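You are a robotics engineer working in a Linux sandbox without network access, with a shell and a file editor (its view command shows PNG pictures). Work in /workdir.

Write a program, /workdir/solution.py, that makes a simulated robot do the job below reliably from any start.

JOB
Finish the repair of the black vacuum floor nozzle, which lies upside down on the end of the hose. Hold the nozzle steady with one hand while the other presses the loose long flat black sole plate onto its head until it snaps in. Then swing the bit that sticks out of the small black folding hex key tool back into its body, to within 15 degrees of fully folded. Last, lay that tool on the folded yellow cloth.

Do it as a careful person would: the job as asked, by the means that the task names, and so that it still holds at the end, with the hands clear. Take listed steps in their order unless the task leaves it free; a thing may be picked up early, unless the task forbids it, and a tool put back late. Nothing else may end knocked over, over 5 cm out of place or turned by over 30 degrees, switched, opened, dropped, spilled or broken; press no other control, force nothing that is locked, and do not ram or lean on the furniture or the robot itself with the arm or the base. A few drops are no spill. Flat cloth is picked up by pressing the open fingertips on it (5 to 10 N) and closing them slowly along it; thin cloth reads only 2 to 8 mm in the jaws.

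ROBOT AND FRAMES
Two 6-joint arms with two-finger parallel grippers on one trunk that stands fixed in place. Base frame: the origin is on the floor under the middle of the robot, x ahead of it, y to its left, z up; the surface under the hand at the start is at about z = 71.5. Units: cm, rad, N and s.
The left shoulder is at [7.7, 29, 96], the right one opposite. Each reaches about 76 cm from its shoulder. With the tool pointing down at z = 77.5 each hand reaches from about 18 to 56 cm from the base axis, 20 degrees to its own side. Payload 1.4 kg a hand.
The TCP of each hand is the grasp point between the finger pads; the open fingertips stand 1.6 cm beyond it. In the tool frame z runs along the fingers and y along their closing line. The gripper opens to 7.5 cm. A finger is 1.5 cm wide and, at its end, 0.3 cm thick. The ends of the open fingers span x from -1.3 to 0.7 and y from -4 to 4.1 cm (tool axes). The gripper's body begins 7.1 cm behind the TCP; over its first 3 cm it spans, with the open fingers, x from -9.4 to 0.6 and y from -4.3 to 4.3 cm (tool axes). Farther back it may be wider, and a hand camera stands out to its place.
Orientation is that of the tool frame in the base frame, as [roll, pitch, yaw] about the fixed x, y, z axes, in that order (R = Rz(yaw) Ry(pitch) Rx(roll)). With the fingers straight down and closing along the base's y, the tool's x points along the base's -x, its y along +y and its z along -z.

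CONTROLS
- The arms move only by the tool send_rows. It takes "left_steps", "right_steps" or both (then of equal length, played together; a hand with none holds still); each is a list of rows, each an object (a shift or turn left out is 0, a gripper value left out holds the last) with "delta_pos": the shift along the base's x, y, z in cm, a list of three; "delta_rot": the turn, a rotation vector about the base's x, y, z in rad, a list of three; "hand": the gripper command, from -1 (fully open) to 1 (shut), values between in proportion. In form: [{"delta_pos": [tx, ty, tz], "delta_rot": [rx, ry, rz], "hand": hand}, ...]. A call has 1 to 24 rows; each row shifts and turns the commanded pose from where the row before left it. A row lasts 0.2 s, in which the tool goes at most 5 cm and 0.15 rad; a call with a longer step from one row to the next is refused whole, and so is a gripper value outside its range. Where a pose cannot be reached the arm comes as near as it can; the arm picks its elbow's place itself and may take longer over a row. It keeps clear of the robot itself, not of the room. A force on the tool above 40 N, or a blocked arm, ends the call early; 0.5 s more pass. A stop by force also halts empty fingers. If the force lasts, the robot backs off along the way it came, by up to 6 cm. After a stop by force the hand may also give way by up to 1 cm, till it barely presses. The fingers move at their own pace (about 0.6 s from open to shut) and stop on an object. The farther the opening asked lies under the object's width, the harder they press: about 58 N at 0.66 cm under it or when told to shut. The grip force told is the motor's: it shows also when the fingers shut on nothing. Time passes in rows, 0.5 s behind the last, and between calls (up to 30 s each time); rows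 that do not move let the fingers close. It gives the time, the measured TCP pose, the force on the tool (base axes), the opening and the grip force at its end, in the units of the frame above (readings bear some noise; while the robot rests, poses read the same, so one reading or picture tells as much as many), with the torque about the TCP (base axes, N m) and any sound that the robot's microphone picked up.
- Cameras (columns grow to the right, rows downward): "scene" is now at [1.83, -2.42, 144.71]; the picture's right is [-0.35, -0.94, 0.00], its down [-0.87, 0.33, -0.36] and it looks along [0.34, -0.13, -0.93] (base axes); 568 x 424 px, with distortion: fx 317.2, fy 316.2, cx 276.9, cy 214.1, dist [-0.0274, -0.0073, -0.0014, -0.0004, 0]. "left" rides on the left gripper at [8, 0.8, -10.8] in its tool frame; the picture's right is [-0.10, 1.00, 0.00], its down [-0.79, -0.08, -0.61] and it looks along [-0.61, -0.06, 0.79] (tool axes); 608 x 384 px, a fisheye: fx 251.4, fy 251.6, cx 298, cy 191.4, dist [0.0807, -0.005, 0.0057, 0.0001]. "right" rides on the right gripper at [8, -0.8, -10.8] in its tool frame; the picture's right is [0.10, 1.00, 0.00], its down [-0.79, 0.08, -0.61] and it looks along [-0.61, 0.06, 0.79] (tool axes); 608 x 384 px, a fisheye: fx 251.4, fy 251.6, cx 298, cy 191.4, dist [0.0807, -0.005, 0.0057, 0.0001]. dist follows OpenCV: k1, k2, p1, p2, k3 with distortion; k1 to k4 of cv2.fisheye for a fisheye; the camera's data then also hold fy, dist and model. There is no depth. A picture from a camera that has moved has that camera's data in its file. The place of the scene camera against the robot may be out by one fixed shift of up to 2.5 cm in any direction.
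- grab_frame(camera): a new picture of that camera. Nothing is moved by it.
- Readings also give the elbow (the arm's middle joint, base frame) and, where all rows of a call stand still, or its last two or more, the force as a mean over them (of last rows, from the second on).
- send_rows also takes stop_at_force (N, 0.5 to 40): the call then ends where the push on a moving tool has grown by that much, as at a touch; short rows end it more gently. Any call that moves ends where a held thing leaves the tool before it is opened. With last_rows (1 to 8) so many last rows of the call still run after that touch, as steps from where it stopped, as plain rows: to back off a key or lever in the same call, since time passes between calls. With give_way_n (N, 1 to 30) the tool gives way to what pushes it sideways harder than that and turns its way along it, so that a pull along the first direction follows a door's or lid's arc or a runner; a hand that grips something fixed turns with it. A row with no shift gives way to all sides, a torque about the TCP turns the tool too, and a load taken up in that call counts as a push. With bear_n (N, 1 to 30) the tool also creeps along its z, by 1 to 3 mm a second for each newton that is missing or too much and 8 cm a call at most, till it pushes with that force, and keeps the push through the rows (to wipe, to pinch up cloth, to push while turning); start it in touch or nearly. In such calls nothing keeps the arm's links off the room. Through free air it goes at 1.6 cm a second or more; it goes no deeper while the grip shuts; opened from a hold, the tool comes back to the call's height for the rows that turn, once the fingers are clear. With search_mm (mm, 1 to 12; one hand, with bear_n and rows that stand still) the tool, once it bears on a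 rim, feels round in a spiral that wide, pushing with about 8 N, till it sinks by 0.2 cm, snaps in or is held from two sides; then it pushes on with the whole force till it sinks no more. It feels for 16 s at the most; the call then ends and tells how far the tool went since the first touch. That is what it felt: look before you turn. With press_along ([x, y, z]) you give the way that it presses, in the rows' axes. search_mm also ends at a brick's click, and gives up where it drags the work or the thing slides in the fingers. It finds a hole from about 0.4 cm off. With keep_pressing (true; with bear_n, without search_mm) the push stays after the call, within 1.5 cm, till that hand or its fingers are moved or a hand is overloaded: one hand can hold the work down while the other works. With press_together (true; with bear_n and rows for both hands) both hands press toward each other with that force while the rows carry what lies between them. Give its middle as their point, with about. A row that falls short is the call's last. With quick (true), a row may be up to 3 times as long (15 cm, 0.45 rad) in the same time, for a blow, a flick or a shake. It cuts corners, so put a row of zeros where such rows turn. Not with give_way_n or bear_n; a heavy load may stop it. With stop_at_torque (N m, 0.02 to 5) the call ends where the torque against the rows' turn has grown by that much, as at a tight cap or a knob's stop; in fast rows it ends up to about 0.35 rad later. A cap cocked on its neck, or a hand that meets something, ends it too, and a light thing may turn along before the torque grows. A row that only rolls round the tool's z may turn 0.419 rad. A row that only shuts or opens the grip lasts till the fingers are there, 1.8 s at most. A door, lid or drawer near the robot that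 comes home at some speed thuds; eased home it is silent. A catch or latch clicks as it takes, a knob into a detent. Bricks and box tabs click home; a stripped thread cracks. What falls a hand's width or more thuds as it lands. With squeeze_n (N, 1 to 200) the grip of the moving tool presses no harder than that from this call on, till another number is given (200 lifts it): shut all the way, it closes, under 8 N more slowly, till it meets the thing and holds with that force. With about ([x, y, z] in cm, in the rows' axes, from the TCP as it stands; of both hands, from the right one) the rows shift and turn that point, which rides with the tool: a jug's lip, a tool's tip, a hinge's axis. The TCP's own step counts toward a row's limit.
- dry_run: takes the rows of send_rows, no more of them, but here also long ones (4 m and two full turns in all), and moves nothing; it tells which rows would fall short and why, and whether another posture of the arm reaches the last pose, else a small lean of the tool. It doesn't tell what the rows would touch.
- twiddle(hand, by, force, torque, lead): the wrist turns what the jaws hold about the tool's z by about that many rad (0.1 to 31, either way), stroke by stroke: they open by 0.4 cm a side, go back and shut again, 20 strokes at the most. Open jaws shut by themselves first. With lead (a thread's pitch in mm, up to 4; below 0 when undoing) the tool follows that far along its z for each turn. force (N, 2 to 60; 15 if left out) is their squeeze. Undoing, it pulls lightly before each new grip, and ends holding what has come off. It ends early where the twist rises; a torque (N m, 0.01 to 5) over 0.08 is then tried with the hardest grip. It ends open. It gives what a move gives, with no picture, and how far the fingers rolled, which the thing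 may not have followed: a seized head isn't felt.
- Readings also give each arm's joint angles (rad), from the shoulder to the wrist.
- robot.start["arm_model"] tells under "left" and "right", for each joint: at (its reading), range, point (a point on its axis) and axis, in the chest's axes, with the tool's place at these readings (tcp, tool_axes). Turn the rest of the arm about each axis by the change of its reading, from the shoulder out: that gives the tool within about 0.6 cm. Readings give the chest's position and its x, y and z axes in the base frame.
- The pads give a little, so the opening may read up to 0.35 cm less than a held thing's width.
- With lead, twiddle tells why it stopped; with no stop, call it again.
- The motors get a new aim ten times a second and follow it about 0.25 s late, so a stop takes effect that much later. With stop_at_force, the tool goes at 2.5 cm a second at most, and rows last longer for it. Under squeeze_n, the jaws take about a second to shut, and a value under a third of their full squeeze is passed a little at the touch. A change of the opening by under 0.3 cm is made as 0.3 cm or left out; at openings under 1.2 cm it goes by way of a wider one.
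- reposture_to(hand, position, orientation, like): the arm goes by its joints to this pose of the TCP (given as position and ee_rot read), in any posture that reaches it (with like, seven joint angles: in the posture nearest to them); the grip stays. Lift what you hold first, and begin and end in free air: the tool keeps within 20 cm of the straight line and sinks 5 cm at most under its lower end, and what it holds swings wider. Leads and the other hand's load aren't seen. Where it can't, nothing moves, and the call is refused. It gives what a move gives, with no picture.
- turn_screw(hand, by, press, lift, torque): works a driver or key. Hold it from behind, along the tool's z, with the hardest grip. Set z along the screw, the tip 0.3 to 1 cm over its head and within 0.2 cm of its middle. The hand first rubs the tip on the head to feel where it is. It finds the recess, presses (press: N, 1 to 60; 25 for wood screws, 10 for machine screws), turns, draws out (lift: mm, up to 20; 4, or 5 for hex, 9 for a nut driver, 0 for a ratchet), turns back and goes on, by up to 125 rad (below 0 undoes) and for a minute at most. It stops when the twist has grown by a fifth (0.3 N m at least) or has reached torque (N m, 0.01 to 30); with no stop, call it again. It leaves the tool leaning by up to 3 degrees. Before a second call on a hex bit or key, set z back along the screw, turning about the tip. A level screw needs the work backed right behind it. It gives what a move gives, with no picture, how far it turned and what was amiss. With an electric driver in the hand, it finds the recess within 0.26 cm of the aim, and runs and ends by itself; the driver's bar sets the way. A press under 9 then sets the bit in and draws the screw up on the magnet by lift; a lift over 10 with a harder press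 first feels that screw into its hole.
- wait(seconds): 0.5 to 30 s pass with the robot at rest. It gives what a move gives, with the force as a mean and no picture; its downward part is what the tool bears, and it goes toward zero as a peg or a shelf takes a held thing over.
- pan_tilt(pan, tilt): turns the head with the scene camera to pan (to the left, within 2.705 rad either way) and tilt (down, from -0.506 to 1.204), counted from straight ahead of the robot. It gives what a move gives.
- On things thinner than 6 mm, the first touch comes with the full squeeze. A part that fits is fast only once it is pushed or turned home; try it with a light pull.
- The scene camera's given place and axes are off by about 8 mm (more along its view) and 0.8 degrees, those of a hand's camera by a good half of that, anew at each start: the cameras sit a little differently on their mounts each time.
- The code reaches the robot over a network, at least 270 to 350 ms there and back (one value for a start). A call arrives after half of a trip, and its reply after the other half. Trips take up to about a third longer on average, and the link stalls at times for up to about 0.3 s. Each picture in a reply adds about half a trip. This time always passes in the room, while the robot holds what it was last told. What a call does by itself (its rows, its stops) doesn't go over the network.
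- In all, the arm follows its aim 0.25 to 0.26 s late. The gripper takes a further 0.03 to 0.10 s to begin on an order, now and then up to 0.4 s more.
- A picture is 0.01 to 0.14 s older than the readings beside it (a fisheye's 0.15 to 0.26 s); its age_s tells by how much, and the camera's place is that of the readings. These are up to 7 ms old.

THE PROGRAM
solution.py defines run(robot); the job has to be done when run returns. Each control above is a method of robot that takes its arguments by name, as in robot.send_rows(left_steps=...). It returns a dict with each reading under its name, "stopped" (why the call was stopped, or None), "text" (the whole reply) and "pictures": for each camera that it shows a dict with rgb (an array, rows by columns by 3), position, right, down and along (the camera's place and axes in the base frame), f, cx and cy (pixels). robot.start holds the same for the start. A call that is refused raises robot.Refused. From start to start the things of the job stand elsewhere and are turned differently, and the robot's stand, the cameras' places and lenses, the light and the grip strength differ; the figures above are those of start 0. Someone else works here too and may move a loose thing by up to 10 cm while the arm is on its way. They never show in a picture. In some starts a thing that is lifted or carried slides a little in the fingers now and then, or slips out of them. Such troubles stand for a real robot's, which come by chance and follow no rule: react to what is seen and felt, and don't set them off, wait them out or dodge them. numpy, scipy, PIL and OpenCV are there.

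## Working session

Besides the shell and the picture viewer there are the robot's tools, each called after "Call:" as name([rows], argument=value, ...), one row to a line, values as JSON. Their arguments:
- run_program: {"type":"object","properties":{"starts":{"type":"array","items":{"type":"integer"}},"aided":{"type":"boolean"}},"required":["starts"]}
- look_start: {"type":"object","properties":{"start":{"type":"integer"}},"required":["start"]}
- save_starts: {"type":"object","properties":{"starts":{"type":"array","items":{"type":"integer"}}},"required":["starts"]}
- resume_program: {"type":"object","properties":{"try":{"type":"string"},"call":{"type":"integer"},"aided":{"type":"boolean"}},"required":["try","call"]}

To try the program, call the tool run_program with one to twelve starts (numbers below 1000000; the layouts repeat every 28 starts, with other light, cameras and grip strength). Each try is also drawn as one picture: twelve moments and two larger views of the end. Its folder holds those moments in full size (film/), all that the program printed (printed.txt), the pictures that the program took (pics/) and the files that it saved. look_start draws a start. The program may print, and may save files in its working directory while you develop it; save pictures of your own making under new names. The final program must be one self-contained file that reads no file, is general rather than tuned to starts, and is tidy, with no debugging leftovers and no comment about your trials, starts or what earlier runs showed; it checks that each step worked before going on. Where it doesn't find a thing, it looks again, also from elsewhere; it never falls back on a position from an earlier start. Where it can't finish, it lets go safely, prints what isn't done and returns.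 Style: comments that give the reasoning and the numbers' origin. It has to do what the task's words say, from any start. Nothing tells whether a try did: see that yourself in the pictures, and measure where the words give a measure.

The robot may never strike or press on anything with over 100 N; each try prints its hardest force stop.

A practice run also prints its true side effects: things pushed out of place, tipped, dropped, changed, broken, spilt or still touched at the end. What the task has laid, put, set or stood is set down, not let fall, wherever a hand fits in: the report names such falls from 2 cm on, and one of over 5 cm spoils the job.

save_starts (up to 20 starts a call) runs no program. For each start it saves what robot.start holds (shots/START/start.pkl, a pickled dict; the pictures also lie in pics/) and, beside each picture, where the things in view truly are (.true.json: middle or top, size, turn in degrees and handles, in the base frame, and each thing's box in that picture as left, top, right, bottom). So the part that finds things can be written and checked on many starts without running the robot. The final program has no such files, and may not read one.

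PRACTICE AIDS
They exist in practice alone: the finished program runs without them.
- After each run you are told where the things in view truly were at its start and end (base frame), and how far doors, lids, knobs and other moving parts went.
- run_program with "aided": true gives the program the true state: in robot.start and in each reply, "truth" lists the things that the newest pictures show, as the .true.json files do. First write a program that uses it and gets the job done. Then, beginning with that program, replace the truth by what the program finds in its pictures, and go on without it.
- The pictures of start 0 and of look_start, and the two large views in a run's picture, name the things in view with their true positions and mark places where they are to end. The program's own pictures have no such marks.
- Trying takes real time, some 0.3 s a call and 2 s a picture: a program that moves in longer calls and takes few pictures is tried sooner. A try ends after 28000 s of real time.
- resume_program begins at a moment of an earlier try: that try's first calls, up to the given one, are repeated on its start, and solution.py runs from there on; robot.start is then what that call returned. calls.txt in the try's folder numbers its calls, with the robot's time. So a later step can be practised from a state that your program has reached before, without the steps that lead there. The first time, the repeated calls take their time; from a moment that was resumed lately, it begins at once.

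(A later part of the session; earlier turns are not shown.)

```bash
cd /workdir && ls && wc -l src/*.py && cat src/70_tool.py
```

```text
__pycache__
dev
pics
runs
shots
solution.py
src
start0
tab.py
view
   89 src/10_base.py
  209 src/20_arm.py
   61 src/30_shapes.py
  309 src/40_vision.py
  117 src/50_find.py
  220 src/60_plate.py
  222 src/70_tool.py
   42 src/80_cloth.py
   42 src/90_run.py
 1311 total
# ---------------------------------------------------------------- step 2: the bit

PIVOT, BIT = 3.3, 4.3  # the bit's hinge lies this far from the tool's middle; the bit's length
BRIDGE = 0.7  # height over the tool's middle of the flat back between its cheeks
TOOL_OPENING = 6.0  # 1 cm to spare on each side, yet narrow enough to fit in beside the nozzle
CARRY = 4.3  # the tool's underside then clears the nozzle's head, and a slip is no hard fall
GRIP_HEIGHT = TIP - TOOL.height  # of the TCP over the tool's middle, with the fingertips on the table
FOLD_GRIP = Pose(np.array([-0.7, 0, GRIP_HEIGHT]), pointing(0, 32))  # from the tail, so that the hand can pitch far
FLIP_GRIP = Pose(np.array([-2.0, 0, GRIP_HEIGHT]), pointing(0, 42))
PLAIN_GRIPS = [Pose(GRIP_HEIGHT * UP, pointing(heading, tilt)) for tilt in (20, 30, 36) for heading in (0, 180)]


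def can_hold(hand, grip, *places):
    """Whether the hand, with this grip, gets down to the tool at each of these places and up again."""
    return hand.reaches(*(place.hand(grip.p + height * UP, grip.R) for place in places for height in (CARRY + 1, 0)))


def look_at_tool(hand, guess):
    """Sight the tool from above, its x along the bit; gives it, whether the bit sticks out and whether it lies overturned.

    Where the fingers or a dark thing could hide the bit, it looks again from another side.
    """
    hand.open(TOOL_OPENING)
    for swing in (0, 0, -40, 40):
        outward = Sighting(lying(*guess, hand.outward(guess) + swing), hand.twist, 0)
        aside = (0, 4, -4)[hand.rig.misses[TOOL.name] % 3]  # after a miss, another viewpoint
        hand.travel(stance(hand, outward, (-2, aside, 10), 0, (20, 30, 40, 50)))
        view = hand.look()
        tool = sight(hand, view, TOOL, outward.pose, 13)
        guess = tool.pose.p
        contrasts, visible = zip(*(view.rod_contrast(tool, (4.5 * end, 0, 0), (6.8 * end, 0, 0)) for end in (1, -1)))
        sticks_out = max(contrasts) > 0.2  # steel on wood gives over 0.4, bare wood under 0.1
        note('tool', tool, 'hex key tool'); print('   bit', np.array(contrasts), visible, view.overturned(tool))  #D
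        if sticks_out or all(visible):
            break
    return facing(tool, tool.pose.heading + 180 * np.argmax(contrasts)), sticks_out, view.overturned(tool)


def last_look(hand, tool, hover):
    """Check on the tool from just above it, which also takes out the errors of the hand's readings."""
    hand.travel(hover)
    tool, = track(hand, hand.look(), [(TOOL, tool)])
    note('near', tool, 'hex key tool')  #D
    return tool


def grasp_tool(hand, tool, grip):
    """Take the tool by its cheeks, with the fingertips on the table; gives it as last seen, at the height felt."""
    tool = last_look(hand, tool, tool.hand(grip.p + 4.9 * UP, grip.R))
    hand.settle(tool.hand(grip.p + 2.6 * UP, grip.R), within=0.3)
    touching = hand.poise(tool.hand(*grip), 1.0, within=0.15)  # pictures tell the height only to 0.8 cm
    hand.go(hand.pressing(4, touching), step=1)
    felt = tool.pose.local(hand.pose.p)[2] - GRIP_HEIGHT
    print('   felt', tool.pose.local(hand.pose.p) - grip.p, hand.read('force'))  #D
    if abs(hand.shut(60) - 4.05) > 0.3:  # the tool is 4.1 wide
        raise Trouble(f"the jaws read {hand.width:.1f} cm on the hex key tool")
    return tool._replace(pose=tool.pose.shifted(felt * UP))


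def carry_tool(hand, place, grip):
    """Lift the held tool and bring it over a place."""
    hand.rise(TABLE + CARRY + TOOL.height + GRIP_HEIGHT - hand.pose.p[2])
    over = place.hand(grip.p, grip.R)
    hand.travel(over.shifted(UP * (hand.aim.p[2] - over.p[2])))


def set_down(hand, place, grip):
    """Lower the held tool till it bears lightly on what is under it, and let go."""
    hand.go(hand.pressing(3, hand.poise(place.hand(*grip), 0.9, within=0.25)), step=0.7)
    bit('setdown')  #D
    hand.open(TOOL_OPENING)
    hand.rise(4.5)


def fold_way(spot):
    """Hand poses that fold the bit on the table and leave the tool lying flat at a spot.

    The bit swings in through the tool's underside. So the tool is stood nose down on the bit's
    tip, and is then led forward and down over that tip, which the table's friction holds.
    Flat on the table, the hinge is 0.95 over the tip: the bit is then 13 degrees from fully folded.
    """
    tip = np.array([PIVOT - BIT * np.cos(np.radians(13)), 0, 0.15 - TOOL.height])
    way = []
    for bit, body in ((85, 85), (98, 85), (112, 83), (126, 78), (140, 69), (155, 57), (166, 45), (166, 22), (167, 0)):
        bit_axis, tool_axes = (turn([0, np.radians(slope), 0]) for slope in (bit, body))
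        tool = Pose(tip - BIT * bit_axis[:, 0] - PIVOT * tool_axes[:, 0], tool_axes)
        way.append(spot.hand(*(tool @ FOLD_GRIP)))
    return way


def flip_way(spot):
    """Hand poses that right an overturned tool: stood on the bit's tip, it is led over that tip and pivots in the jaws.

    From just past upright on, the bit bears against its stop. The hand pitches back only as its body nears the table.
    """
    length = PIVOT + BIT - FLIP_GRIP.p[0]
    tip = np.array([-6, 0, 0.15 - TOOL.height])  # so the tip and the tool's last place are both near the spot
    way = []
    for body, tilt in ((97, -55), (107, -55), (117, -55), (127, -50), (137, -42), (147, -33), (157, -24), (166, -15), (174, -5)):
        middle = tip - length * turn([0, np.radians(body), 0])[:, 0]
        way.append(spot.hand(middle - GRIP_HEIGHT * pointing(0, tilt + 42)[:, 2], pointing(0, tilt)))
    return way


# pushes: on the table at each pose of the way, firmer at first to make sure of the tip's hold.
Motion = namedtuple("Motion", "grip way pushes squeeze")
FOLD = Motion(FOLD_GRIP, fold_way, (6, 6, 5, 4, 3, 3, 3, 3, 3), 60)
FLIP = Motion(FLIP_GRIP, flip_way, (4, 4, 3, 3, 3, 2, 2, 2, 2), 4)


def fold_spot(hand, tool, scene, rough, motion):
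    """The roomiest place near the tool where the hand can make that motion.

    Only across the line from the shoulder can the hand pitch so far, and only up to about 47 cm out.
    """
    floor_room, head_room = (scene.room(rough, cloth_counts) for cloth_counts in (True, False))
    steps = np.arange(-22, 22.5)
    places = tool.pose.p + np.array([(x, y, 0) for x in steps for y in steps for _ in range(2)])
    radial = (places - hand.points[0]) * (1, 1, 0)
    radius = np.linalg.norm(radial, axis=1)
    ahead = np.cross(UP, radial) / radius[:, None] * np.resize([1, -1], (len(places), 1))
    fingers = np.minimum(floor_room(places + 2.5 * ahead), floor_room(places - 2.5 * ahead))  # open, they need 3.5
    body = np.minimum(head_room(places + 9 * ahead), head_room(places + 13 * ahead))  # it dips to 5 cm over the table
    merit = (np.minimum(fingers, 6.5) + 0.5 * np.minimum(body, 6) + 0.3 * ahead @ tool.pose.R[:, 0]
             - 0.05 * np.linalg.norm(places - tool.pose.p, axis=1))
    roomy = [k for k in np.argsort(-merit) if radius[k] < 47 and fingers[k] > 3.5]
    for k in roomy[:180:3]:
        spot = tool._replace(pose=lying(*places[k], heading_of(ahead[k])))
        way = motion.way(spot)
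        if hand.reaches(way[-1].shifted(5 * UP), way[0].shifted(3 * UP), way[3], way[-1]):
            print('   spot', places[k], round(spot.pose.heading), fingers[k], body[k], radius[k], roomy.index(k))  #D
            return spot
    raise Trouble("there is no room on the table to fold the bit")


def touch_bridge(hand, tool, force):
    """Press the shut fingertips on the middle of the tool's back; gives the aim at which they barely touch."""
    heading = hand.outward(tool.pose.p) - tool.pose.heading
    hover = stance(hand, tool, (0, 0, BRIDGE + TIP + 3), heading, (10, 18, 26, 32, 38, 45))
    tool = last_look(hand, tool, hover)
    touch = Pose(tool.pose.p + (BRIDGE + TIP) * UP, hover.R)
    hand.shut(60)
    touching = hand.poise(touch, 0.7)
    hand.go(hand.pressing(force, touching), step=1.2, rest=2)
    print('   bridge', hand.pose.p - touch.p, hand.read('force'))  #D
    if np.linalg.norm(hand.pose.p - touch.p) > 1.2:
        hand.go(touching.shifted(UP))
        raise Trouble("the fingertips did not land on the hex key tool's back")
    return touching


def draw_nearer(hand, tool, room):
    """Drag a tool that lies too far out for any grip toward the shoulder, by the clearest way; gives its new place."""
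    body = tool.pose.at([(x, 0, 0) for x in (-2.5, 0, 2.5, 5.5)])
    options = []
    for heading in hand.outward(tool.pose.p) + np.arange(135, 226, 15):
        for length in range(4, 21, 2):
            shift = length * yawed(heading)[:, 0]
            nearer = tool._replace(pose=tool.pose.shifted(shift * (length - 3) / length))  # 3 cm to spare
            if any(hand.solve(nearer.hand(*grip)) is not None for grip in PLAIN_GRIPS[:4]):
                tightest = min(room(body + share * shift).min() for share in (0.4, 0.7, 1))
                options.append((min(tightest, 4) - 0.1 * length, shift.tolist()))
                break
    if not options:
        raise Trouble("the hex key tool is out of reach")
    shift = np.array(max(options)[1])
    print('   drag', shift, max(options)[0])  #D
    touching = touch_bridge(hand, tool, 6)
    hand.follow([hand.pressing(6, touching.shifted(share * shift)) for share in (0.33, 0.66, 1)], step=0.8)
    hand.go(touching.shifted(shift), rest=0)
    hand.rise(4)
    return tool.pose.p + shift


def lead_over_tip(hand, spot, motion):
    """Make one of those motions with a light push on the table, and let go of the tool as it lies."""
    way, pushes = motion.way(spot), motion.pushes
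    hand.travel(way[0].shifted(2.5 * UP), rest=0)
    hand.settle(way[0].shifted(1.4 * UP), within=0.2)  # a twist of 6 degrees moves the tip by up to 0.9
    lead = Pose(hand.aim.p - way[0].p - 1.4 * UP, hand.aim.R @ way[0].R.T)  # what sag and friction take up
    way = [Pose(pose.p + lead.p, lead.R @ pose.R) for pose in way]
    bit('start')  #D
    hand.go(hand.pressing(pushes[0], way[0]), step=0.8)
    print('   tip', hand.pose.p - way[0].p + lead.p, hand.read('force'), hand.aim.p - way[0].p)  #D
    if hand.pose.p[2] < way[0].p[2] - lead.p[2] - 1.5:  # this push alone takes a free hand down by over 2
        raise Trouble("the bit's tip does not meet the table")
    hand.follow([hand.pressing(push, pose) for push, pose in zip(pushes, way)], step=0.8, squeeze_n=motion.squeeze)
    bit('flat')  #D
    hand.open(TOOL_OPENING)
    hand.rise(4.5)
    bit('released')  #D


def fold_bit(rig):
    """Fold the bit against the table, then press the tool flat on it."""
    hand = rig.right
    rough = survey(hand, TOOL, RIGHT_SIDE)
    scene = rig.scan(*AHEAD)
    place = rough.pose.p
    for _ in range(7):
        tool, sticks_out, overturned = look_at_tool(hand, place)
        if not sticks_out:
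            hand.go(touch_bridge(hand, tool, 12), rest=0)
            bit('fingertip')  #D
            return
        motion = FLIP if overturned else FOLD
        grips = [grip for grip in [motion.grip] + PLAIN_GRIPS if can_hold(hand, grip, tool)]
        if not grips:
            place = draw_nearer(hand, tool, scene.room(rough.pose, True))
            continue
        spot = fold_spot(hand, tool, scene, rough.pose, motion)
        grip = next((grip for grip in grips if can_hold(hand, grip, spot)), grips[0])
        tool = grasp_tool(hand, tool, grip)
        spot = tool._replace(pose=lying(*spot.pose.p[:2], tool.pose.p[2], spot.pose.heading))
        carry_tool(hand, spot, grip)
        if grip is motion.grip:
            lead_over_tip(hand, spot, motion)
        else:  # here it can be taken from the tail
            set_down(hand, spot, grip)
        place = spot.pose.p
    raise Trouble("the bit still sticks out")
```

```bash
cd /workdir && cat src/10_base.py src/20_arm.py src/30_shapes.py
```

```text
"""Snap the sole plate onto the nozzle, fold the hex key tool, lay it on the cloth.

Lengths are in cm, forces in N, named angles (heading, tilt, lean) in degrees.
"""
import copy
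from collections import Counter, namedtuple
from contextlib import suppress

import cv2
import numpy as np
from scipy.spatial.transform import Rotation

TABLE = 71.5  # height of the work top, from the task; contacts are found by touch
UP = np.array([0.0, 0.0, 1.0])


class Trouble(Exception):
    """A step did not turn out as it should; the text says what was seen or felt."""


class Slip(Trouble):
    """What the hand held has left its fingers."""


class Undone(Trouble):
    """The result of the step before has not lasted."""


# ---------------------------------------------------------------- geometry

def turn(vector):
    """Rotation matrix of a rotation vector (rad)."""
    return Rotation.from_rotvec(vector).as_matrix()


def turn_between(start, end):
    """Rotation vector (rad, base axes) that takes one orientation to another."""
    return Rotation.from_matrix(end @ start.T).as_rotvec()


def yawed(heading):
    return turn(np.radians(heading) * UP)


def heading_of(vector):
    return np.degrees(np.arctan2(vector[1], vector[0]))


def wrapped(angle, period=360.0):
    return (angle + period / 2) % period - period / 2


def pointing(heading, tilt=0.0, lean=0.0):
    """Hand orientation: fingers down, then tilted toward the heading and leant to its left.

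    The jaws close across the heading. The camera rides behind the fingers, and
    the gripper's body stands out ahead of them.
    """
    return (yawed(heading) @ turn([np.radians(lean), 0, 0]) @ turn([0, -np.radians(tilt), 0])
            @ np.diag([-1.0, 1.0, -1.0]))


class Pose(namedtuple("Pose", "p R")):
    """A place and an orientation; a @ b is b, given in a's frame, in the outer frame."""

    def __matmul__(self, other):
        return Pose(self.at(other.p), self.R @ other.R)

    def at(self, points):
        return np.asarray(points, float) @ self.R.T + self.p

    def local(self, points):
        return (np.asarray(points, float) - self.p) @ self.R

    def inverse(self):
        return Pose(-self.p @ self.R, self.R.T)

    def shifted(self, offset):
        return Pose(self.p + offset, self.R)

    @property
    def heading(self):
        return heading_of(self.R[:, 0])


def lying(x, y, z, heading):
    return Pose(np.array([x, y, z], float), yawed(heading))


# ---------------------------------------------------------------- arms

JOINTS = [0, 1, 3, 4, 5, 6]  # the third of the seven readings is a fixed dummy
STIFFNESS = np.array([80.0, 80.0, 80.0, 10.0, 10.0, 10.0])  # N m/rad: motor torque over joint lag
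JAW_SPAN = 7.5
MAX_ROWS = 24
MAX_LEAD = 2.0  # more than the joints' sag and friction need; at 2 to 6 N/cm it keeps a blocked hand gentle
REST = {"delta_pos": [0, 0, 0]}


def row_between(start, end, count=1):
    """The row that, played count times, leads from one pose to the other."""
    return {"delta_pos": ((end.p - start.p) / count).tolist(),
            "delta_rot": (turn_between(start.R, end.R) / count).tolist()}


class Arm:
    """One arm. Rows shift the commanded pose ("aim"), which the soft joints trail."""

    def __init__(self, rig, side):
        self.rig, self.side = rig, side
        model = rig.reading["arm_model"][side]
        chest = np.array(rig.reading["chest position"])
        self.home = np.array(model["at"])[JOINTS]
        self.limits = np.array(model["range"])[JOINTS]
        self.points = np.array(model["point"])[JOINTS] + chest
        axes = np.array(model["axis"])[JOINTS]
        self.axes = axes / np.linalg.norm(axes, axis=1, keepdims=True)
        self.tool = Pose(np.array(model["tcp"]) + chest,
                         Rotation.from_matrix(np.array(model["tool_axes"]).T).as_matrix())
        self.aim = self.pose
        self.twist = np.eye(3)  # how the hand was last seen to be turned from its reading
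        self.camera_shift = np.zeros(3)  # in the tool frame: where its camera truly sits against the given place
        self.haven = None  # while the jaws are shut: an aim at which what they hold rests on its support

    def read(self, name):
        return np.array(self.rig.reading[f"{self.side}_{name}"], float)

    @property
    def pose(self):
        return Pose(self.read("position"), Rotation.from_euler("xyz", self.read("ee_rot")).as_matrix())

    @property
    def width(self):
        return float(self.read("width"))

    @property
    def joints(self):
        return self.read("joint angles")[JOINTS]

    def look(self):
        picture = self.rig.call("grab_frame", camera=self.side)["pictures"][self.side]
        return View(picture, self.pose.R @ self.camera_shift, self.pose, self.width)

    def outward(self, point):
        """Heading from the shoulder's upright axis to a point."""
        return heading_of(point - self.points[0])

    def forward(self, joints):
        """Tool pose at these joint angles, and its Jacobian (m and rad per rad)."""
        frame = Pose(np.zeros(3), np.eye(3))
        points, axes = [], []
        for point, axis, change in zip(self.points, self.axes, joints - self.home):
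            points.append(frame.at(point))
            axes.append(frame.R @ axis)
            R = turn(axis * change)
            frame = frame @ Pose(point - R @ point, R)
        pose = frame @ self.tool
        return pose, np.vstack([np.cross(axes, (pose.p - points) / 100).T, np.transpose(axes)])

    def solve(self, pose, joints=None):
        """Joint angles for a pose (damped least squares), or None if it is out of reach."""
        joints = self.home.copy() if joints is None else joints
        weight = np.array([100, 100, 100, 20, 20, 20.0])  # 1 rad counts as 20 cm, the hand's length
        for _ in range(60):
            now, jacobian = self.forward(joints)
            error = np.r_[pose.p - now.p, 20 * turn_between(now.R, pose.R)]
            if np.linalg.norm(error) < 0.02:
                return joints
            J = jacobian * weight[:, None]
            step = J.T @ np.linalg.solve(J @ J.T + np.eye(6), error)
            joints = np.clip(joints + step * min(1, 0.4 / np.abs(step).max()), *self.limits.T)
        return None

    def reaches(self, *poses):
        """True with room to spare (1.5 cm farther out, 0.05 rad inside each joint's range) and clear of the robot."""
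        way = [self.aim]
        for pose in poses:
            joints = self.solve(pose.shifted(1.5 * yawed(self.outward(pose.p))[:, 0]))
            if joints is None or np.abs(joints[:, None] - self.limits).min() < 0.05 or self.solve(pose) is None:
                return False
            way += self.route(way[-1], pose, MAX_ROWS // len(poses))
        return self.may_follow(way[1:])

    def may_follow(self, poses):
        rows = [row_between(*pair) for pair in zip([self.aim] + poses, poses)]
        return "every row is in reach" in self.rig.call("dry_run", **{f"{self.side}_steps": rows})["text"]

    def route(self, start, end, count=None):
        """Poses from start to end, even in the joints so that each is in reach, and never below both."""
        first, last = self.solve(start, self.joints), self.solve(end)
        if last is None:
            raise Trouble(f"the {self.side} hand cannot reach {np.round(end.p)}")
        first = self.joints if first is None else first
        count = count or int(np.abs(last - first).max() / 0.1) + 1
        way = [self.forward(first + (last - first) * k / count)[0] for k in range(1, count)]
        return [via.shifted(UP * max(0, min(start.p[2], end.p[2]) - via.p[2])) for via in way] + [end]

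    def send(self, rows, **options):
        """Play rows; a stop, or a row that falls short, leaves the aim where the hand is."""
        for first in range(0, len(rows), MAX_ROWS):
            part = rows[first:first + MAX_ROWS]
            reply = self.rig.call("send_rows", **{f"{self.side}_steps": part}, **options)
            for row in part:
                self.aim = Pose(self.aim.p + row.get("delta_pos", 0),
                                turn(row.get("delta_rot", np.zeros(3))) @ self.aim.R)
            short = [line for line in reply["text"].splitlines() if "out of reach" in line]
            if reply["stopped"] or short:
                self.aim = self.pose
                reason = reply["stopped"] or short[0]
                raise (Slip if "left the tool" in reason else Trouble)(reason)

    def follow(self, poses, step=3.5, rest=1, **options):
        """Move the aim through these poses in straight lines, then rest for some rows."""
        rows = []
        for start, end in zip([self.aim] + poses, poses):
            count = int(max(np.linalg.norm(end.p - start.p) / step,
                            np.linalg.norm(turn_between(start.R, end.R)) / 0.13)) + 1
            rows += [row_between(start, end, count)] * count
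        self.send(rows + [REST] * rest, **options)

    def go(self, pose, **options):
        self.follow([pose], **options)

    def travel(self, pose, rest=2):
        """A long move through free air. The rest lets the fisheye's picture, 0.26 s old at most, catch up."""
        self.follow(self.route(self.aim, pose), rest=rest)

    def settle(self, pose, within=0.15):
        """Go to a nearby pose, nudging the aim till the reading, which sag and friction hold off it, is there."""
        for _ in range(7):
            shift, rotation = pose.p - self.pose.p, turn_between(self.pose.R, pose.R)
            if np.linalg.norm(shift) < within and np.linalg.norm(rotation) < within / 15:
                return
            lead = self.aim.p + shift - pose.p
            lead *= min(1, MAX_LEAD / (np.linalg.norm(lead) + 1e-9))
            self.go(Pose(pose.p + lead, turn(rotation) @ self.aim.R), step=2)
        if np.linalg.norm(pose.p - self.pose.p) > within + 0.5:
            raise Trouble(f"the {self.side} hand is held {np.linalg.norm(pose.p - self.pose.p):.1f} cm off its goal")

    def poise(self, pose, gap, within=0.2):
        """Stand this far over a pose; gives the aim that would bring the hand right to it."""
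        self.settle(pose.shifted(gap * UP), within)
        return self.aim.shifted(-gap * UP)

    def rise(self, height):
        """Lift straight up by at least this much."""
        top = self.pose.p[2] + height
        for _ in range(3):
            if self.pose.p[2] < top - 0.15:
                self.go(self.aim.shifted(UP * (top + 0.2 - self.pose.p[2])), step=2)

    def pressing(self, force, aim):
        """The aim that adds a straight downward push to a given one. Aiming lower alone would push outward too."""
        joints = self.solve(aim, self.joints)
        if joints is not None:
            return self.forward(joints - force * self.forward(joints)[1][2] / STIFFNESS)[0]
        raise Trouble(f"the {self.side} hand is at the end of its reach")

    def retake_aim(self):
        """After bear_n has crept by an untold way, name the pose outright. The hand must be in free air."""
        self.aim = self.pose.shifted(0.5 * UP)
        self.rig.call("reposture_to", hand=self.side, position=self.aim.p.tolist(),
                      orientation=self.read("ee_rot").tolist(), like=self.read("joint angles").tolist())

    def open(self, width=JAW_SPAN):
        self.send([{"hand": 1 - 2 * width / JAW_SPAN}, REST])
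        self.haven = None

    def shut(self, squeeze):
        self.haven = self.aim
        self.send([{"hand": 1}] + [REST] * 5, squeeze_n=squeeze)
        return self.width


class Rig:
    """The robot, its latest readings and its two arms."""

    def __init__(self, robot):
        self.robot, self.reading = robot, dict(robot.start)
        self.left, self.right = Arm(self, "left"), Arm(self, "right")
        self.sounds = ""  # all that the microphone has picked up
        self.misses = Counter()  # for each thing: how often a hand has not found it where it was said to be
        self.scene_shift = np.zeros(3)  # brings the scene camera into agreement with the right hand's

    def call(self, control, **arguments):
        try:
            reply = getattr(self.robot, control)(**arguments)
        except self.robot.Refused as refusal:
            raise Trouble(f"{control} was refused: {refusal}") from refusal
        self.reading.update(reply)
        self.sounds += str(reply.get("heard") or "")
        return reply

    def scan(self, pan, tilt):
        self.call("pan_tilt", pan=pan, tilt=tilt)
        return View(self.call("grab_frame", camera="scene")["pictures"]["scene"], self.scene_shift)


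# ---------------------------------------------------------------- shapes
# Each thing is a list of convex parts, given by their corners and measured from
# pictures and grip readings. Its frame has x along its length and z up.

def slab(length, width, z, corner=0.0, middle=(0.0, 0.0)):
    """The corners of a level rectangle, rounded by the given radius."""
    arc = np.radians([0, 45, 90] if corner else [45])
    quarter = [length / 2 - corner, width / 2 - corner] + corner * np.c_[np.cos(arc), np.sin(arc)]
    ring = np.vstack([quarter * signs for signs in ((1, 1), (1, -1), (-1, 1), (-1, -1))]) + middle
    return np.c_[ring, np.full(len(ring), z)]


def rod(start, end, radius):
    """The corners of a level cylinder."""
    across = yawed(heading_of(np.subtract(end, start)))[:, 1]
    angles = np.linspace(0, 2 * np.pi, 16, endpoint=False)[:, None]
    ring = radius * (np.cos(angles) * across + np.sin(angles) * UP)
    return np.vstack([ring + start, ring + end])


# height: of the frame's origin over the table; level: the height at which its footprint shows best.
Shape = namedtuple("Shape", "name parts height level")

# The nozzle's origin is the middle of the face that takes the plate; the neck leaves toward -y.
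NOZZLE = Shape("nozzle", [
    np.vstack([slab(26.2, 6.0, -2.0, 0.3), slab(27.0, 7.36, 0.05, 0.83), slab(25.0, 6.65, 0.35)]),  # head
    np.vstack([slab(7.75, 2.85, z, middle=(0, -5.55)) for z in (-1.6, 1.55)]),  # wheel block
    rod((4.0, -5.8, 0.3), (5.0, -5.8, 0.3), 1.53), rod((-4.0, -5.8, 0.3), (-5.0, -5.8, 0.3), 1.53),
    rod((0, -7.0, -0.6), (0, -11.3, -0.6), 1.95), rod((0, -11.3, -0.6), (-1.5, -16.0, -0.6), 1.95)], 2.6, 2.0)

HEAD = NOZZLE._replace(parts=NOZZLE.parts[:4])  # what shows of it while the other hand holds the neck

# The plate's origin is the middle of its underside, so that it is home at the nozzle's origin.
PLATE = Shape("sole plate", [np.array([(x, y, z) for x in (-13.12, 13.12) for y, z in (
    (-2.75, 0), (-2.78, 0.93), (2.4, 0.88), (2.73, 0.41), (2.75, 0))])], 0.0, 0.6)
HOLE, STRIPS = np.array([-11.75, -0.17]), np.array([-0.1, 1.25])  # marks on its top: a screw hole, the red strips' middle
COVERED_HEAD = HEAD._replace(parts=HEAD.parts + PLATE.parts)

# The hex key tool: two cheeks, tallest in the middle, and the folded keys between; the bit leaves toward +x.
CHEEK = np.array([(x, y, z) for x, half in ((-4.02, 0.75), (-1.4, 1.02), (1.4, 1.02), (4.02, 0.75))
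                  for y in (1.45, 1.95) for z in (-half, half)])
TOOL = Shape("hex key tool", [CHEEK, CHEEK * (1, -1, 1),
                              np.vstack([slab(7.4, 3.0, z) for z in (-0.25, 0.25)])], 1.1, 1.3)

CLOTH = Shape("cloth", [slab(15.0, 15.0, 0.0)], 2.0, 2.0)

# The fully open fingers in the tool frame, as far as their outline shows: the pad, and the wedge behind it.
FINGER = np.array([(x, JAW_SPAN / 2 + y, z) for z, back, front, thick in (
    (1.6, -0.1, 0.4, 0.05), (0.3, -1.46, 0.4, 0.43), (-4.5, -4.43, 0.63, 2.09))
    for x, y in ((back, 0), (front, 0), (front, thick))])
FINGERS = Shape("fingers", [part * (1, side, 1) for side in (1, -1) for part in (FINGER[:6], FINGER[3:])], 0.0, 0.0)


def gripper_parts(width):
    """The two fingers and the body, in the tool frame, a little oversize."""
    finger = np.array([(x, width / 2 + y, z) for z, xs, ys in ((1.9, (-0.7, 0.7), (-0.3, 0.5)),
                                                               (-5.5, (-5.0, 0.7), (-0.3, 3.6)))
                       for x in xs for y in ys])
    return [finger, finger * (1, -1, 1), np.vstack([slab(10.2, 9.4, z, middle=(-4.3, 0)) for z in (-6.9, -12)])]
```

```bash
cd /workdir && cat src/40_vision.py src/50_find.py
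```

```text
# ---------------------------------------------------------------- vision

GOOD_FIT = 0.45  # share of an outline that must lie on edges; true ones give over 0.55, clutter about 0.3


class Sighting(namedtuple("Sighting", "pose twist score")):
    """Where a thing is, upright, as reckoned from the hand's read position.

    The hand is truly turned by "twist" (a few degrees) from how it reads. Errors
    of the read position go into the pose, and so cancel when the same hand goes there.
    """

    def hand(self, position, orientation):
        """The hand pose to ask for, given in the thing's frame."""
        wanted = self.pose @ Pose(np.asarray(position, float), orientation)
        return Pose(wanted.p, self.twist.T @ wanted.R)


class View:
    """A picture with its camera. The table is red wood, and all parts are black or steel."""

    def __init__(self, picture, shift, hand=None, width=None):
        self.lens = picture
        axes = np.array([picture["right"], picture["down"], picture["along"]], float).T
        self.camera = Pose(picture["position"] + shift, Rotation.from_matrix(axes).as_matrix())
        self.hand = hand or self.camera
        self.rgb = cv2.GaussianBlur(np.asarray(picture["rgb"], np.float32), (0, 0), 0.7)
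        self.free = np.ones(self.rgb.shape[:2], np.float32)  # 0 where the picture tells nothing
        if hand:
            rows, columns = np.indices(self.free.shape)
            self.free[np.hypot(columns - picture["cx"], rows - picture["cy"]) > 290] = 0  # fisheye's rim
            for part in gripper_parts(width):
                self.hide(hand.at(part))
        # Red minus green is near 0 on black, grey and glare alike, and stays up on wood in shadow.
        red, green, blue = self.rgb.transpose(2, 0, 1)
        woody = (red > 1.2 * green) & (green > 0.9 * blue) & (red > 40) & (self.free > 0)
        self.wood_colour = np.median(self.rgb[woody], axis=0) if woody.any() else np.array([130, 75, 60])
        self.wood = np.tanh((red - green) / (0.7 * (self.wood_colour[0] - self.wood_colour[1])))
        self.yellow = np.clip(((green - blue) / (green + blue + 20) - 0.2) / 0.15, 0, 1)  # wood stays under 0.2
        self.ground = np.maximum(self.wood, self.yellow)  # what a part may lie on

    def hide(self, corners, twist=np.eye(3)):
        """Blank out a convex body; the lens bends its edges, so points along them count too."""
        shares = np.linspace(0, 1, 6)[:, None, None, None]
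        points = (shares * corners[:, None] + (1 - shares) * corners[None]).reshape(-1, 3)
        cv2.fillConvexPoly(self.free, cv2.convexHull(self.pixels(points, twist).astype(np.int32)), 0)

    def without(self, shape, sighting):
        """This view with a known thing blanked out, so that it is not taken for another."""
        rest = copy.copy(self)
        rest.free = self.free.copy()
        for part in shape.parts:
            rest.hide(sighting.pose.at(part), sighting.twist)
        return rest

    def eye(self, twist):
        """The camera's true pose if the hand is turned by twist from its reading."""
        return Pose(self.hand.p + twist @ (self.camera.p - self.hand.p), twist @ self.camera.R)

    def pixels(self, points, twist=np.eye(3)):
        x, y, z = np.moveaxis(self.eye(twist).local(points), -1, 0)
        k = self.lens["dist"]
        if self.lens["model"] == "fisheye":
            radius = np.hypot(x, y) + 1e-9
            angle = np.minimum(np.arctan2(radius, z), 1.6)
            scale = angle * np.polyval([k[3], k[2], k[1], k[0], 1], angle ** 2) / radius
            x, y = x * scale, y * scale
        else:
            x, y = x / np.maximum(z, 1e-3), y / np.maximum(z, 1e-3)
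            r2 = np.minimum(x * x + y * y, 3)
            scale = np.polyval([k[4], k[1], k[0], 1], r2)
            x, y = (x * scale + 2 * k[2] * x * y + k[3] * (r2 + 2 * x * x),
                    y * scale + 2 * k[3] * x * y + k[2] * (r2 + 2 * y * y))
        return np.stack([self.lens["f"] * x + self.lens["cx"], self.lens["fy"] * y + self.lens["cy"]], -1)

    @staticmethod
    def sample(image, pixels):
        return cv2.remap(image, pixels.astype(np.float32), None, cv2.INTER_LINEAR)

    def outline(self, parts, twist, spacing):
        """Points on the silhouette of convex parts, and for each a point just outside it.

        Everything lies below the camera, so hulls are taken on a level plane, where edges stay straight.
        """
        eye = self.eye(twist).p

        def flat(points):
            return ((points - eye)[:, :2] / np.maximum(eye[2] - points[:, 2:], 0.2)).astype(np.float32)

        rings = [part[cv2.convexHull(flat(part), returnPoints=False)[:, 0]] for part in parts]
        points, outside, owners = [], [], []
        for owner, ring in enumerate(rings):
            edges = np.roll(ring, -1, axis=0) - ring
            lengths = np.linalg.norm(edges, axis=1)
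            ends = np.cumsum(lengths)
            along = np.arange(spacing / 2, ends[-1], spacing)
            index = np.searchsorted(ends, along)
            on = ring[index] + edges[index] * (1 - (ends[index] - along) / lengths[index])[:, None]
            normal = np.cross(on - eye, edges[index])
            points.append(on)
            outside.append(on + 0.1 * normal / np.linalg.norm(normal, axis=1, keepdims=True))
            owners.append(np.full(len(on), owner))
        points, outside, owners = map(np.concatenate, (points, outside, owners))
        beyond = flat(points + 3 * (outside - points))
        covered = np.zeros(len(points), bool)
        for owner, ring in enumerate(rings):
            corners = flat(ring)
            edges, offsets = np.roll(corners, -1, axis=0) - corners, beyond[:, None] - corners
            sides = edges[:, 0] * offsets[..., 1] - edges[:, 1] * offsets[..., 0]
            covered |= (sides > 0).all(axis=1) & (owners != owner)
        return points[~covered], outside[~covered], owners[~covered]

    def edges(self, pixels, normals, reach):
        """Along each normal: the offset (px) of the best step from thing to table, and its strength."""
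        offsets = np.arange(-reach - 2, reach + 2.1, 0.5)
        lines = pixels[:, None] + offsets[:, None] * normals[:, None]
        values, free = self.sample(self.ground, lines), self.sample(self.free, lines) > 0.99
        steps = (values[:, 6:] + values[:, 5:-1] - values[:, :-6] - values[:, 1:-5]) / 2
        steps *= free[:, 6:] & free[:, :-6]
        offsets = offsets[3:-3]
        best = (steps * (1 - 0.3 * (offsets / reach) ** 2))[:, 1:-1].argmax(axis=1) + 1
        before, peak, after = (steps[np.arange(len(best)), best + k] for k in (-1, 0, 1))
        fine = np.clip(0.25 * (after - before) / np.maximum(2 * peak - before - after, 1e-3), -0.5, 0.5)
        return offsets[best] + fine, peak, free[:, len(offsets) // 2 + 3]

    def fit(self, things, twist, doubt=(3, 3, 3, 1.5, 10)):
        """Pull the silhouettes of things, pairs of shape and pose, onto the picture's edges.

        The unknowns are the hand's twist, one shift in height, and each thing's place and heading.
        doubt tells how far the given values may be off: the twist about the first thing's three axes,
        the height, and that thing's heading.
        """
        sigma = np.r_[np.radians(doubt[:3]), doubt[3], np.tile([10, 10, 0.3], len(things))]
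        sigma[6] = np.radians(doubt[4])
        spacing = max(np.ptp(things[0][0].parts[0][:, 0]) / 50, 0.25)
        thing_of_part = np.array([k for k, (shape, _) in enumerate(things) for _ in shape.parts])
        table = things[0][1].p[2] - things[0][0].height  # they all lie on one table

        def state(x):
            poses = [Pose(np.r_[pose.p[:2] + (dx, dy), table + shape.height + x[3]], turn(spin * UP) @ pose.R)
                     for (shape, pose), (dx, dy, spin) in zip(things, x[4:].reshape(-1, 3))]
            return poses, turn(things[0][1].R @ x[:3]) @ twist

        x = np.zeros(len(sigma))
        scale = self.lens["f"] / np.linalg.norm(things[0][1].p - self.camera.p)  # px a cm
        for reach in np.geomspace(min(2 * scale, 20), 3, 6).round().tolist() + [3]:  # edges are sought within 2 cm at first
            poses, now = state(x)
            parts = [pose.at(part) for (shape, _), pose in zip(things, poses) for part in shape.parts]
            points, outside, part = self.outline(parts, now, spacing)
            owner = thing_of_part[part]
            if len(points) < 10:
                return [Sighting(pose, twist, 0.0) for _, pose in things]
            pixels = self.pixels(points, now)
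            normals = self.pixels(outside, now) - pixels
            normals /= np.linalg.norm(normals, axis=1, keepdims=True) + 1e-9
            offsets, strength, seen = self.edges(pixels, normals, reach)
            targets = pixels + offsets[:, None] * normals
            own = [pose.local(points[owner == k]) for k, pose in enumerate(poses)]
            # Neighbouring points err alike, hence the 0.2. An edge down at the table counts less:
            # there the glossy wall mirrors the wood, and the wood lies in shadow.
            low = (outside - points)[:, 2] < -0.01
            trust = 0.2 * np.clip(strength / 0.4, 0, 1) ** 2 * np.where(low, 0.25, 1)

            def misses(y):
                moved, moved_twist = state(y)
                places = np.vstack([pose.at(its) for pose, its in zip(moved, own)])
                return ((self.pixels(places, moved_twist) - targets) * normals).sum(axis=1)

            for _ in range(3):
                miss = misses(x)
                J = np.transpose([misses(x + 1e-4 * unit) - miss for unit in np.eye(len(x))]) / 1e-4
                weight = trust / (1 + (3 * miss / reach) ** 2)  # far misses fade out
                x -= np.linalg.solve(J.T @ (weight[:, None] * J) + np.diag(sigma ** -2),
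                                     J.T @ (weight * miss) + x / sigma ** 2)
        hits = (np.abs(misses(x)) < np.where(low, 2.5, 1.5)) & (strength > 0.2)
        self.last = (pixels, targets, hits, seen)  #D
        poses, now = state(x)
        return [Sighting(pose, now, hits[owner == k].sum() / max(seen[owner == k].sum(), 0.4 * (owner == k).sum(), 1))
                for k, pose in enumerate(poses)]

    def top_down(self, image, frame, half_size, cell, twist):
        """The picture laid onto a frame's x-y plane (columns along x, rows along y), and the cells' places."""
        xs, ys = (np.arange(-half, half + cell / 2, cell) for half in np.broadcast_to(half_size, 2))
        grid = np.dstack([*np.meshgrid(xs, ys), np.zeros((len(ys), len(xs)))])
        pixels = self.pixels(frame.at(grid), twist)
        return self.sample(image, pixels), self.sample(self.free, pixels), grid

    def candidates(self, shape, centre, radius, twist, headings, count):
        """The poses where the shape's footprint best covers its own colour, with wood all round."""
        if shape is CLOTH:
            colour, around = self.yellow, 1 - self.yellow
        else:  # black; glare and steel count a little
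            colour = np.clip(1 - self.ground, 0, 1) * np.clip(1.9 - self.rgb[..., 1] / self.wood_colour[1], 0.6, 1)
            around = np.clip(self.ground / 0.6, 0, 1)
        cell, size = 0.5, max(np.abs(part[:, :2]).max() for part in shape.parts) * 1.2 + 3
        frame = lying(centre[0], centre[1], TABLE + shape.level, 0)
        maps, free, grid = self.top_down(np.dstack([colour, around]), frame, radius + size, cell, twist)
        maps = maps * free[..., None] + 0.4 * (1 - free[..., None])  # what is hidden speaks neither way
        near = np.linalg.norm(grid, axis=2) <= radius
        middle = int(size / cell)
        found = []
        for heading in headings:
            inside = np.zeros((2 * middle + 1,) * 2, np.uint8)
            for part in shape.parts:
                corners = np.round(16 * ((part @ yawed(heading).T)[:, :2] / cell + middle)).astype(np.int32)
                cv2.fillConvexPoly(inside, cv2.convexHull(corners), 1, shift=4)
            ring = cv2.dilate(inside, np.ones((9, 9))) - cv2.dilate(inside, np.ones((3, 3)))
            own, clear = (cv2.filter2D(maps[..., k], -1, np.float32(mask) / mask.sum())
                          for k, mask in enumerate((cv2.erode(inside, np.ones((3, 3))), ring)))
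            score = near * own * clear ** 2  # squared, as a piece of the hose has half its ring clear
            peaks = np.argwhere((score == cv2.dilate(score, np.ones((13, 13)))) & (score > 0.1))
            found += [(score[r, c], *frame.at(grid[r, c])[:2], heading) for r, c in peaks]
        best = []
        for score, x, y, heading in sorted(found, reverse=True):
            pose = lying(x, y, TABLE + shape.height, heading)
            if len(best) < count and all(np.linalg.norm(pose.p - other.pose.p) > 3 for other in best):
                best.append(Sighting(pose, twist, score))
        return best

    def find(self, shape, guess, radius, twist=np.eye(3), headings=range(0, 180, 5), least=GOOD_FIT, beside=None):
        """The best sighting of a thing at a guessed pose or within radius of it, or None.

        beside is the sole plate's pose in that thing's frame; close by, the two share one outline.
        """
        if shape is CLOTH:  # its colour is like nothing else, and its middle is wanted to a centimetre only
            return next((one for one in self.candidates(shape, guess.p, radius, twist, range(0, 90, 10), 1)
                         if one.score > 0.25), None)
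        # The scene camera sits firmly, but sees the tool so small that its heading is vague at first.
        options = {"doubt": (0.1, 0.1, 0.1, 1, 30)} if self.hand is self.camera else {}
        rough = self.candidates(shape, guess.p, radius, twist, headings, 20 if shape is TOOL else 3)
        poses = [one.pose for one in rough] + [lying(*guess.p[:2], TABLE + shape.height, guess.heading)]
        trials = [[(shape, pose)] for pose in poses] + [[(shape, pose), (PLATE, pose @ beside)] for pose in poses if beside]
        found = [self.fit(things, twist, **options)[0] for things in trials]
        found = [one for one in found if one.score > least and (shape is not TOOL or self.mottled(one))]
        return max(found, key=lambda one: one.score, default=None)

    def room(self, tool, cloth_counts):
        """A function that gives, for points near the tool, the distance to the nearest other thing.

        The floor is red too, and the table's edge does not show from above. But the hose lies along that
        edge, so only such places count as are within 30 cm of the tool by a way that crosses nothing.
        """
        cell, count = 0.4, 100
        frame = Pose(np.r_[tool.p[:2], TABLE + 1], tool.R)
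        maps, _, grid = self.top_down(np.dstack([self.ground, self.yellow]), frame, cell * count, cell, np.eye(3))
        within = np.uint8((np.abs(grid[..., :2]) < (5.2, 3.2)).all(axis=2))
        bare = within | (cv2.medianBlur(maps[..., 0], 5) > 0.45)  # the median takes out the thin bit
        for k in range(int(26 / cell)):  # crosses and squares in turn make a round spread
            within = cv2.dilate(within, cv2.getStructuringElement((cv2.MORPH_CROSS, cv2.MORPH_RECT)[k % 2], (3, 3))) & bare
        distance = cell * within * cv2.distanceTransform(bare & ~(cloth_counts & (maps[..., 1] > 0.5)), cv2.DIST_L2, 5)
        return lambda points: self.sample(distance, frame.local(points)[None, :, :2] / cell + count)[0]

    def plate_marks(self, head):
        """The pose in the head's frame of the plate that lies on it, or None.

        Black on black shows no outline, so this goes by the plate's two red strips and its near screw hole.
        """
        cell = 0.05
        face, _, grid = self.top_down(self.rgb, head.pose.shifted(0.9 * UP), (16, 5), cell, head.twist)
        red, green = face[..., 0], face[..., 1]

        def match(image, half_size, pattern, allowed):
            half = np.round(np.array(half_size) / cell).astype(int)
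            x, y = np.meshgrid(*(cell * np.arange(-n, n + 1) for n in half))
            scores = cv2.matchTemplate(image, np.float32(pattern(x, y)), cv2.TM_CCOEFF_NORMED)
            places = grid[half[1]:-half[1], half[0]:-half[0], :2]
            best = np.unravel_index((scores * allowed(places)).argmax(), scores.shape)
            return places[best], scores[best]

        strips, strip_score = match((red - green) / (red + green + 20), (4.5, 2.0),
                                    lambda x, y: (abs(x) < 3.1) & (abs(abs(y) - 1.24) < 0.31), lambda at: 1)
        hole, hole_score = match(np.log(green + 5), (0.6, 0.6), lambda x, y: np.hypot(x, y) > 0.39,
                                 lambda at: (abs(at - strips - (HOLE - STRIPS)) < (0.8, 1.2)).all(axis=2))
        print('   marks', strips, round(strip_score, 2), hole, round(hole_score, 2))  #D
        if min(strip_score, hole_score) > 0.45:
            (along, near_end), middle = hole - HOLE, strips[1] - STRIPS[1]
            return lying(along, middle, 0, heading_of((-HOLE[0], middle - near_end)))
        return None

    def mottled(self, sighting):
        """Black with bright steel between, unlike the plug, the brushes and the steel dish."""
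        green = self.top_down(self.rgb[..., 1], sighting.pose, (3.8, 1.6), 0.2, sighting.twist)[0]
        dark, bright = np.percentile(green, [10, 95]) / self.wood_colour[1]
        return dark < 1.4 and bright > 1.0

    def overturned(self, tool):
        """Whether bright keys show in the tool's middle (a contrast of over 2), where its back is plain (1.1)."""
        green = self.top_down(self.rgb[..., 1], tool.pose.shifted(0.7 * UP), (1.2, 0.9), 0.05, tool.twist)[0]
        dark, bright = np.percentile(green, [35, 95]) + 10
        return bright / dark > 1.7

    def rod_contrast(self, sighting, start, end):
        """How clearly a thin steel rod shows between two points of a thing's frame, and whether one could show there.

        Steel is grey, and wood and cloth both have more red than blue.
        """
        red, _, blue = self.rgb.transpose(2, 0, 1)
        warmth = (red - blue) / (red + blue + 20) / (
            (self.wood_colour[0] - self.wood_colour[2]) / (self.wood_colour[0] + self.wood_colour[2] + 20))
        line = sighting.pose.at(np.linspace(start, end, 12))
        pixels = self.pixels(line, sighting.twist)
        along = pixels[-1] - pixels[0]
        step = np.array([-along[1], along[0]]) / (np.linalg.norm(along) + 1e-9)
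        step *= 0.1 * self.lens["f"] / np.linalg.norm(line.mean(axis=0) - self.eye(sighting.twist).p)  # 1 mm sideways
        strip = pixels[:, None] + np.arange(-12, 13)[:, None] * step
        values = self.sample(warmth, strip) * self.sample(self.free, strip)
        ridge = np.minimum(values[:, :-10], values[:, 10:]) - values[:, 5:-5]
        return np.median(ridge, axis=0).max(), np.percentile(values, 15) > 0.5

# ---------------------------------------------------------------- finding things

WORKPLACE = lying(48, 0, TABLE, 0), 40  # middle and radius of all that the hands can get at
RIGHT_SIDE = lying(46, -18, TABLE, 0), 30  # the same for the right hand alone
AHEAD = (-0.05, 1.0)  # the head's pan and tilt that show the whole workplace


def put_back(arm):
    """Set what the hand still holds down where it was taken, and let go."""
    if np.linalg.norm((arm.pose.p - arm.haven.p)[:2]) > 2:
        arm.rise(TABLE + 7 - arm.pose.p[2])
        arm.travel(Pose(np.r_[arm.haven.p[:2], TABLE + 7], arm.haven.R), rest=0)
    arm.go(arm.haven, step=1)
    arm.open(min(arm.width + 1, JAW_SPAN))  # no wider, as a finger may stand in a slot or beside a wheel


def park(arm):
    """Let go safely, and take the hand out to its own side, clear of the table and the scene camera's view."""
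    if arm.haven and arm.width > 1:
        put_back(arm)
    side = np.sign(arm.points[0][1])
    parked = Pose(np.array([28, 42 * side, 96.0]), pointing(20 * side))
    if np.linalg.norm(arm.pose.p - parked.p) > 3:
        arm.rise(TABLE + 11 - arm.pose.p[2])
        arm.retake_aim()
        arm.travel(parked, rest=0)


def calibrate(arm):
    """A hand's camera may sit a centimetre off its given place; where the fingers show in its picture tells how.

    The hand turns between pictures, so that each stretch of their outline has something red behind it once.
    """
    arm.open()
    start, backdrop = arm.aim, 0
    for heading in -np.sign(start.p[1]) * np.array([0, 30, 60]):
        arm.go(Pose(start.p, yawed(heading) @ start.R), rest=2)
        view = arm.look()
        view.ground = backdrop = np.maximum(backdrop, view.ground)
    view.free[:] = 1
    fingers, = view.fit([(FINGERS, view.hand)], np.eye(3), doubt=(0.3, 0.3, 0.3, 1, 0.1))
    print('camera', arm.side, round(fingers.score, 2), -view.hand.local(fingers.pose.p))  #D
    if fingers.score > 0.35:  # 0.6 at best, as the rest of the outline lies inside the gripper's
        arm.camera_shift -= view.hand.local(fingers.pose.p)
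    arm.go(start)


def survey(hand, shape, region=WORKPLACE):
    """Find a thing roughly: with the scene camera turned this way and that, or with the hand's from high up.

    Each time that a find turns out wrong, the search begins with another view.
    """
    rig = hand.rig
    side = np.sign(hand.points[0][1])
    views = [("scene", AHEAD), ("hand", (43, 10 * side)), ("scene", (-0.5, 1.0)), ("hand", (40, 22 * side)),
             ("scene", (0.4, 1.0)), ("scene", (-0.05, 0.7))]
    for k in range(len(views)):
        camera, where = views[(k + rig.misses[shape.name]) % len(views)]
        if camera == "scene":
            view = rig.scan(*where)
        else:
            hand.travel(Pose(np.array([*where, 95.0]), pointing(0, 15)))
            view = hand.look()
            park(hand)
        found = view.find(NOZZLE, *WORKPLACE, headings=range(0, 360, 5))
        if shape is PLATE and not found:  # the head would be taken for it
            continue
        if shape is not NOZZLE:  # from afar, pieces of the hose fit the tool's outline up to 0.58
            rest = view.without(NOZZLE, found) if found else view
            found = rest.find(shape, *region, least=0.6 if shape is TOOL else GOOD_FIT)
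        if found:
            note('scene' if camera == 'scene' else 'high', found, shape.name)  #D
            return found
    raise Trouble(f"the {shape.name} is not to be seen")


def first_in_reach(arm, poses, way=lambda pose: (pose,)):
    """The first of these poses for which the hand gets to all the poses of way(pose)."""
    for pose in poses:
        if arm.solve(pose) is not None and arm.reaches(*way(pose)):
            return pose
    raise Trouble(f"the {arm.side} hand cannot reach {np.round(pose.p)}")


def stance(arm, sighting, position, heading, tilts):
    """The hand at a place in a thing's frame, with the first of these tilts that lets it get there."""
    return first_in_reach(arm, (sighting.hand(position, pointing(heading, tilt)) for tilt in tilts))


def near(heading, spread=15):
    return heading + np.arange(-spread, spread + 1, 5)


def facing(sighting, heading):
    """An outline is the same turned end for end; this is the sighting that points nearest to the heading."""
    flip = 180 * (abs(wrapped(sighting.pose.heading - heading)) > 90)
    return sighting._replace(pose=sighting.pose @ lying(0, 0, 0, flip))


def sight(arm, view, shape, guess, radius, **options):
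    found = view.find(shape, guess, radius, arm.twist, **options)
    if not found:
        arm.rig.misses[shape.name] += 1
        raise Trouble(f"the {arm.side} hand does not see the {shape.name} near {np.round(guess.p)}")
    arm.twist = found.twist
    return found


def track(arm, view, things):
    """Follow things, pairs of shape and last sighting, into a nearer view of the same hand."""
    found = view.fit([(shape, last.pose) for shape, last in things], things[0][1].twist)
    if found[0].score < GOOD_FIT:
        note('lost', found[0], things[0][0].name)  #D
        raise Trouble(f"the {things[0][0].name} is no longer where the {arm.side} hand saw it")
    arm.twist = found[0].twist
    return found
```

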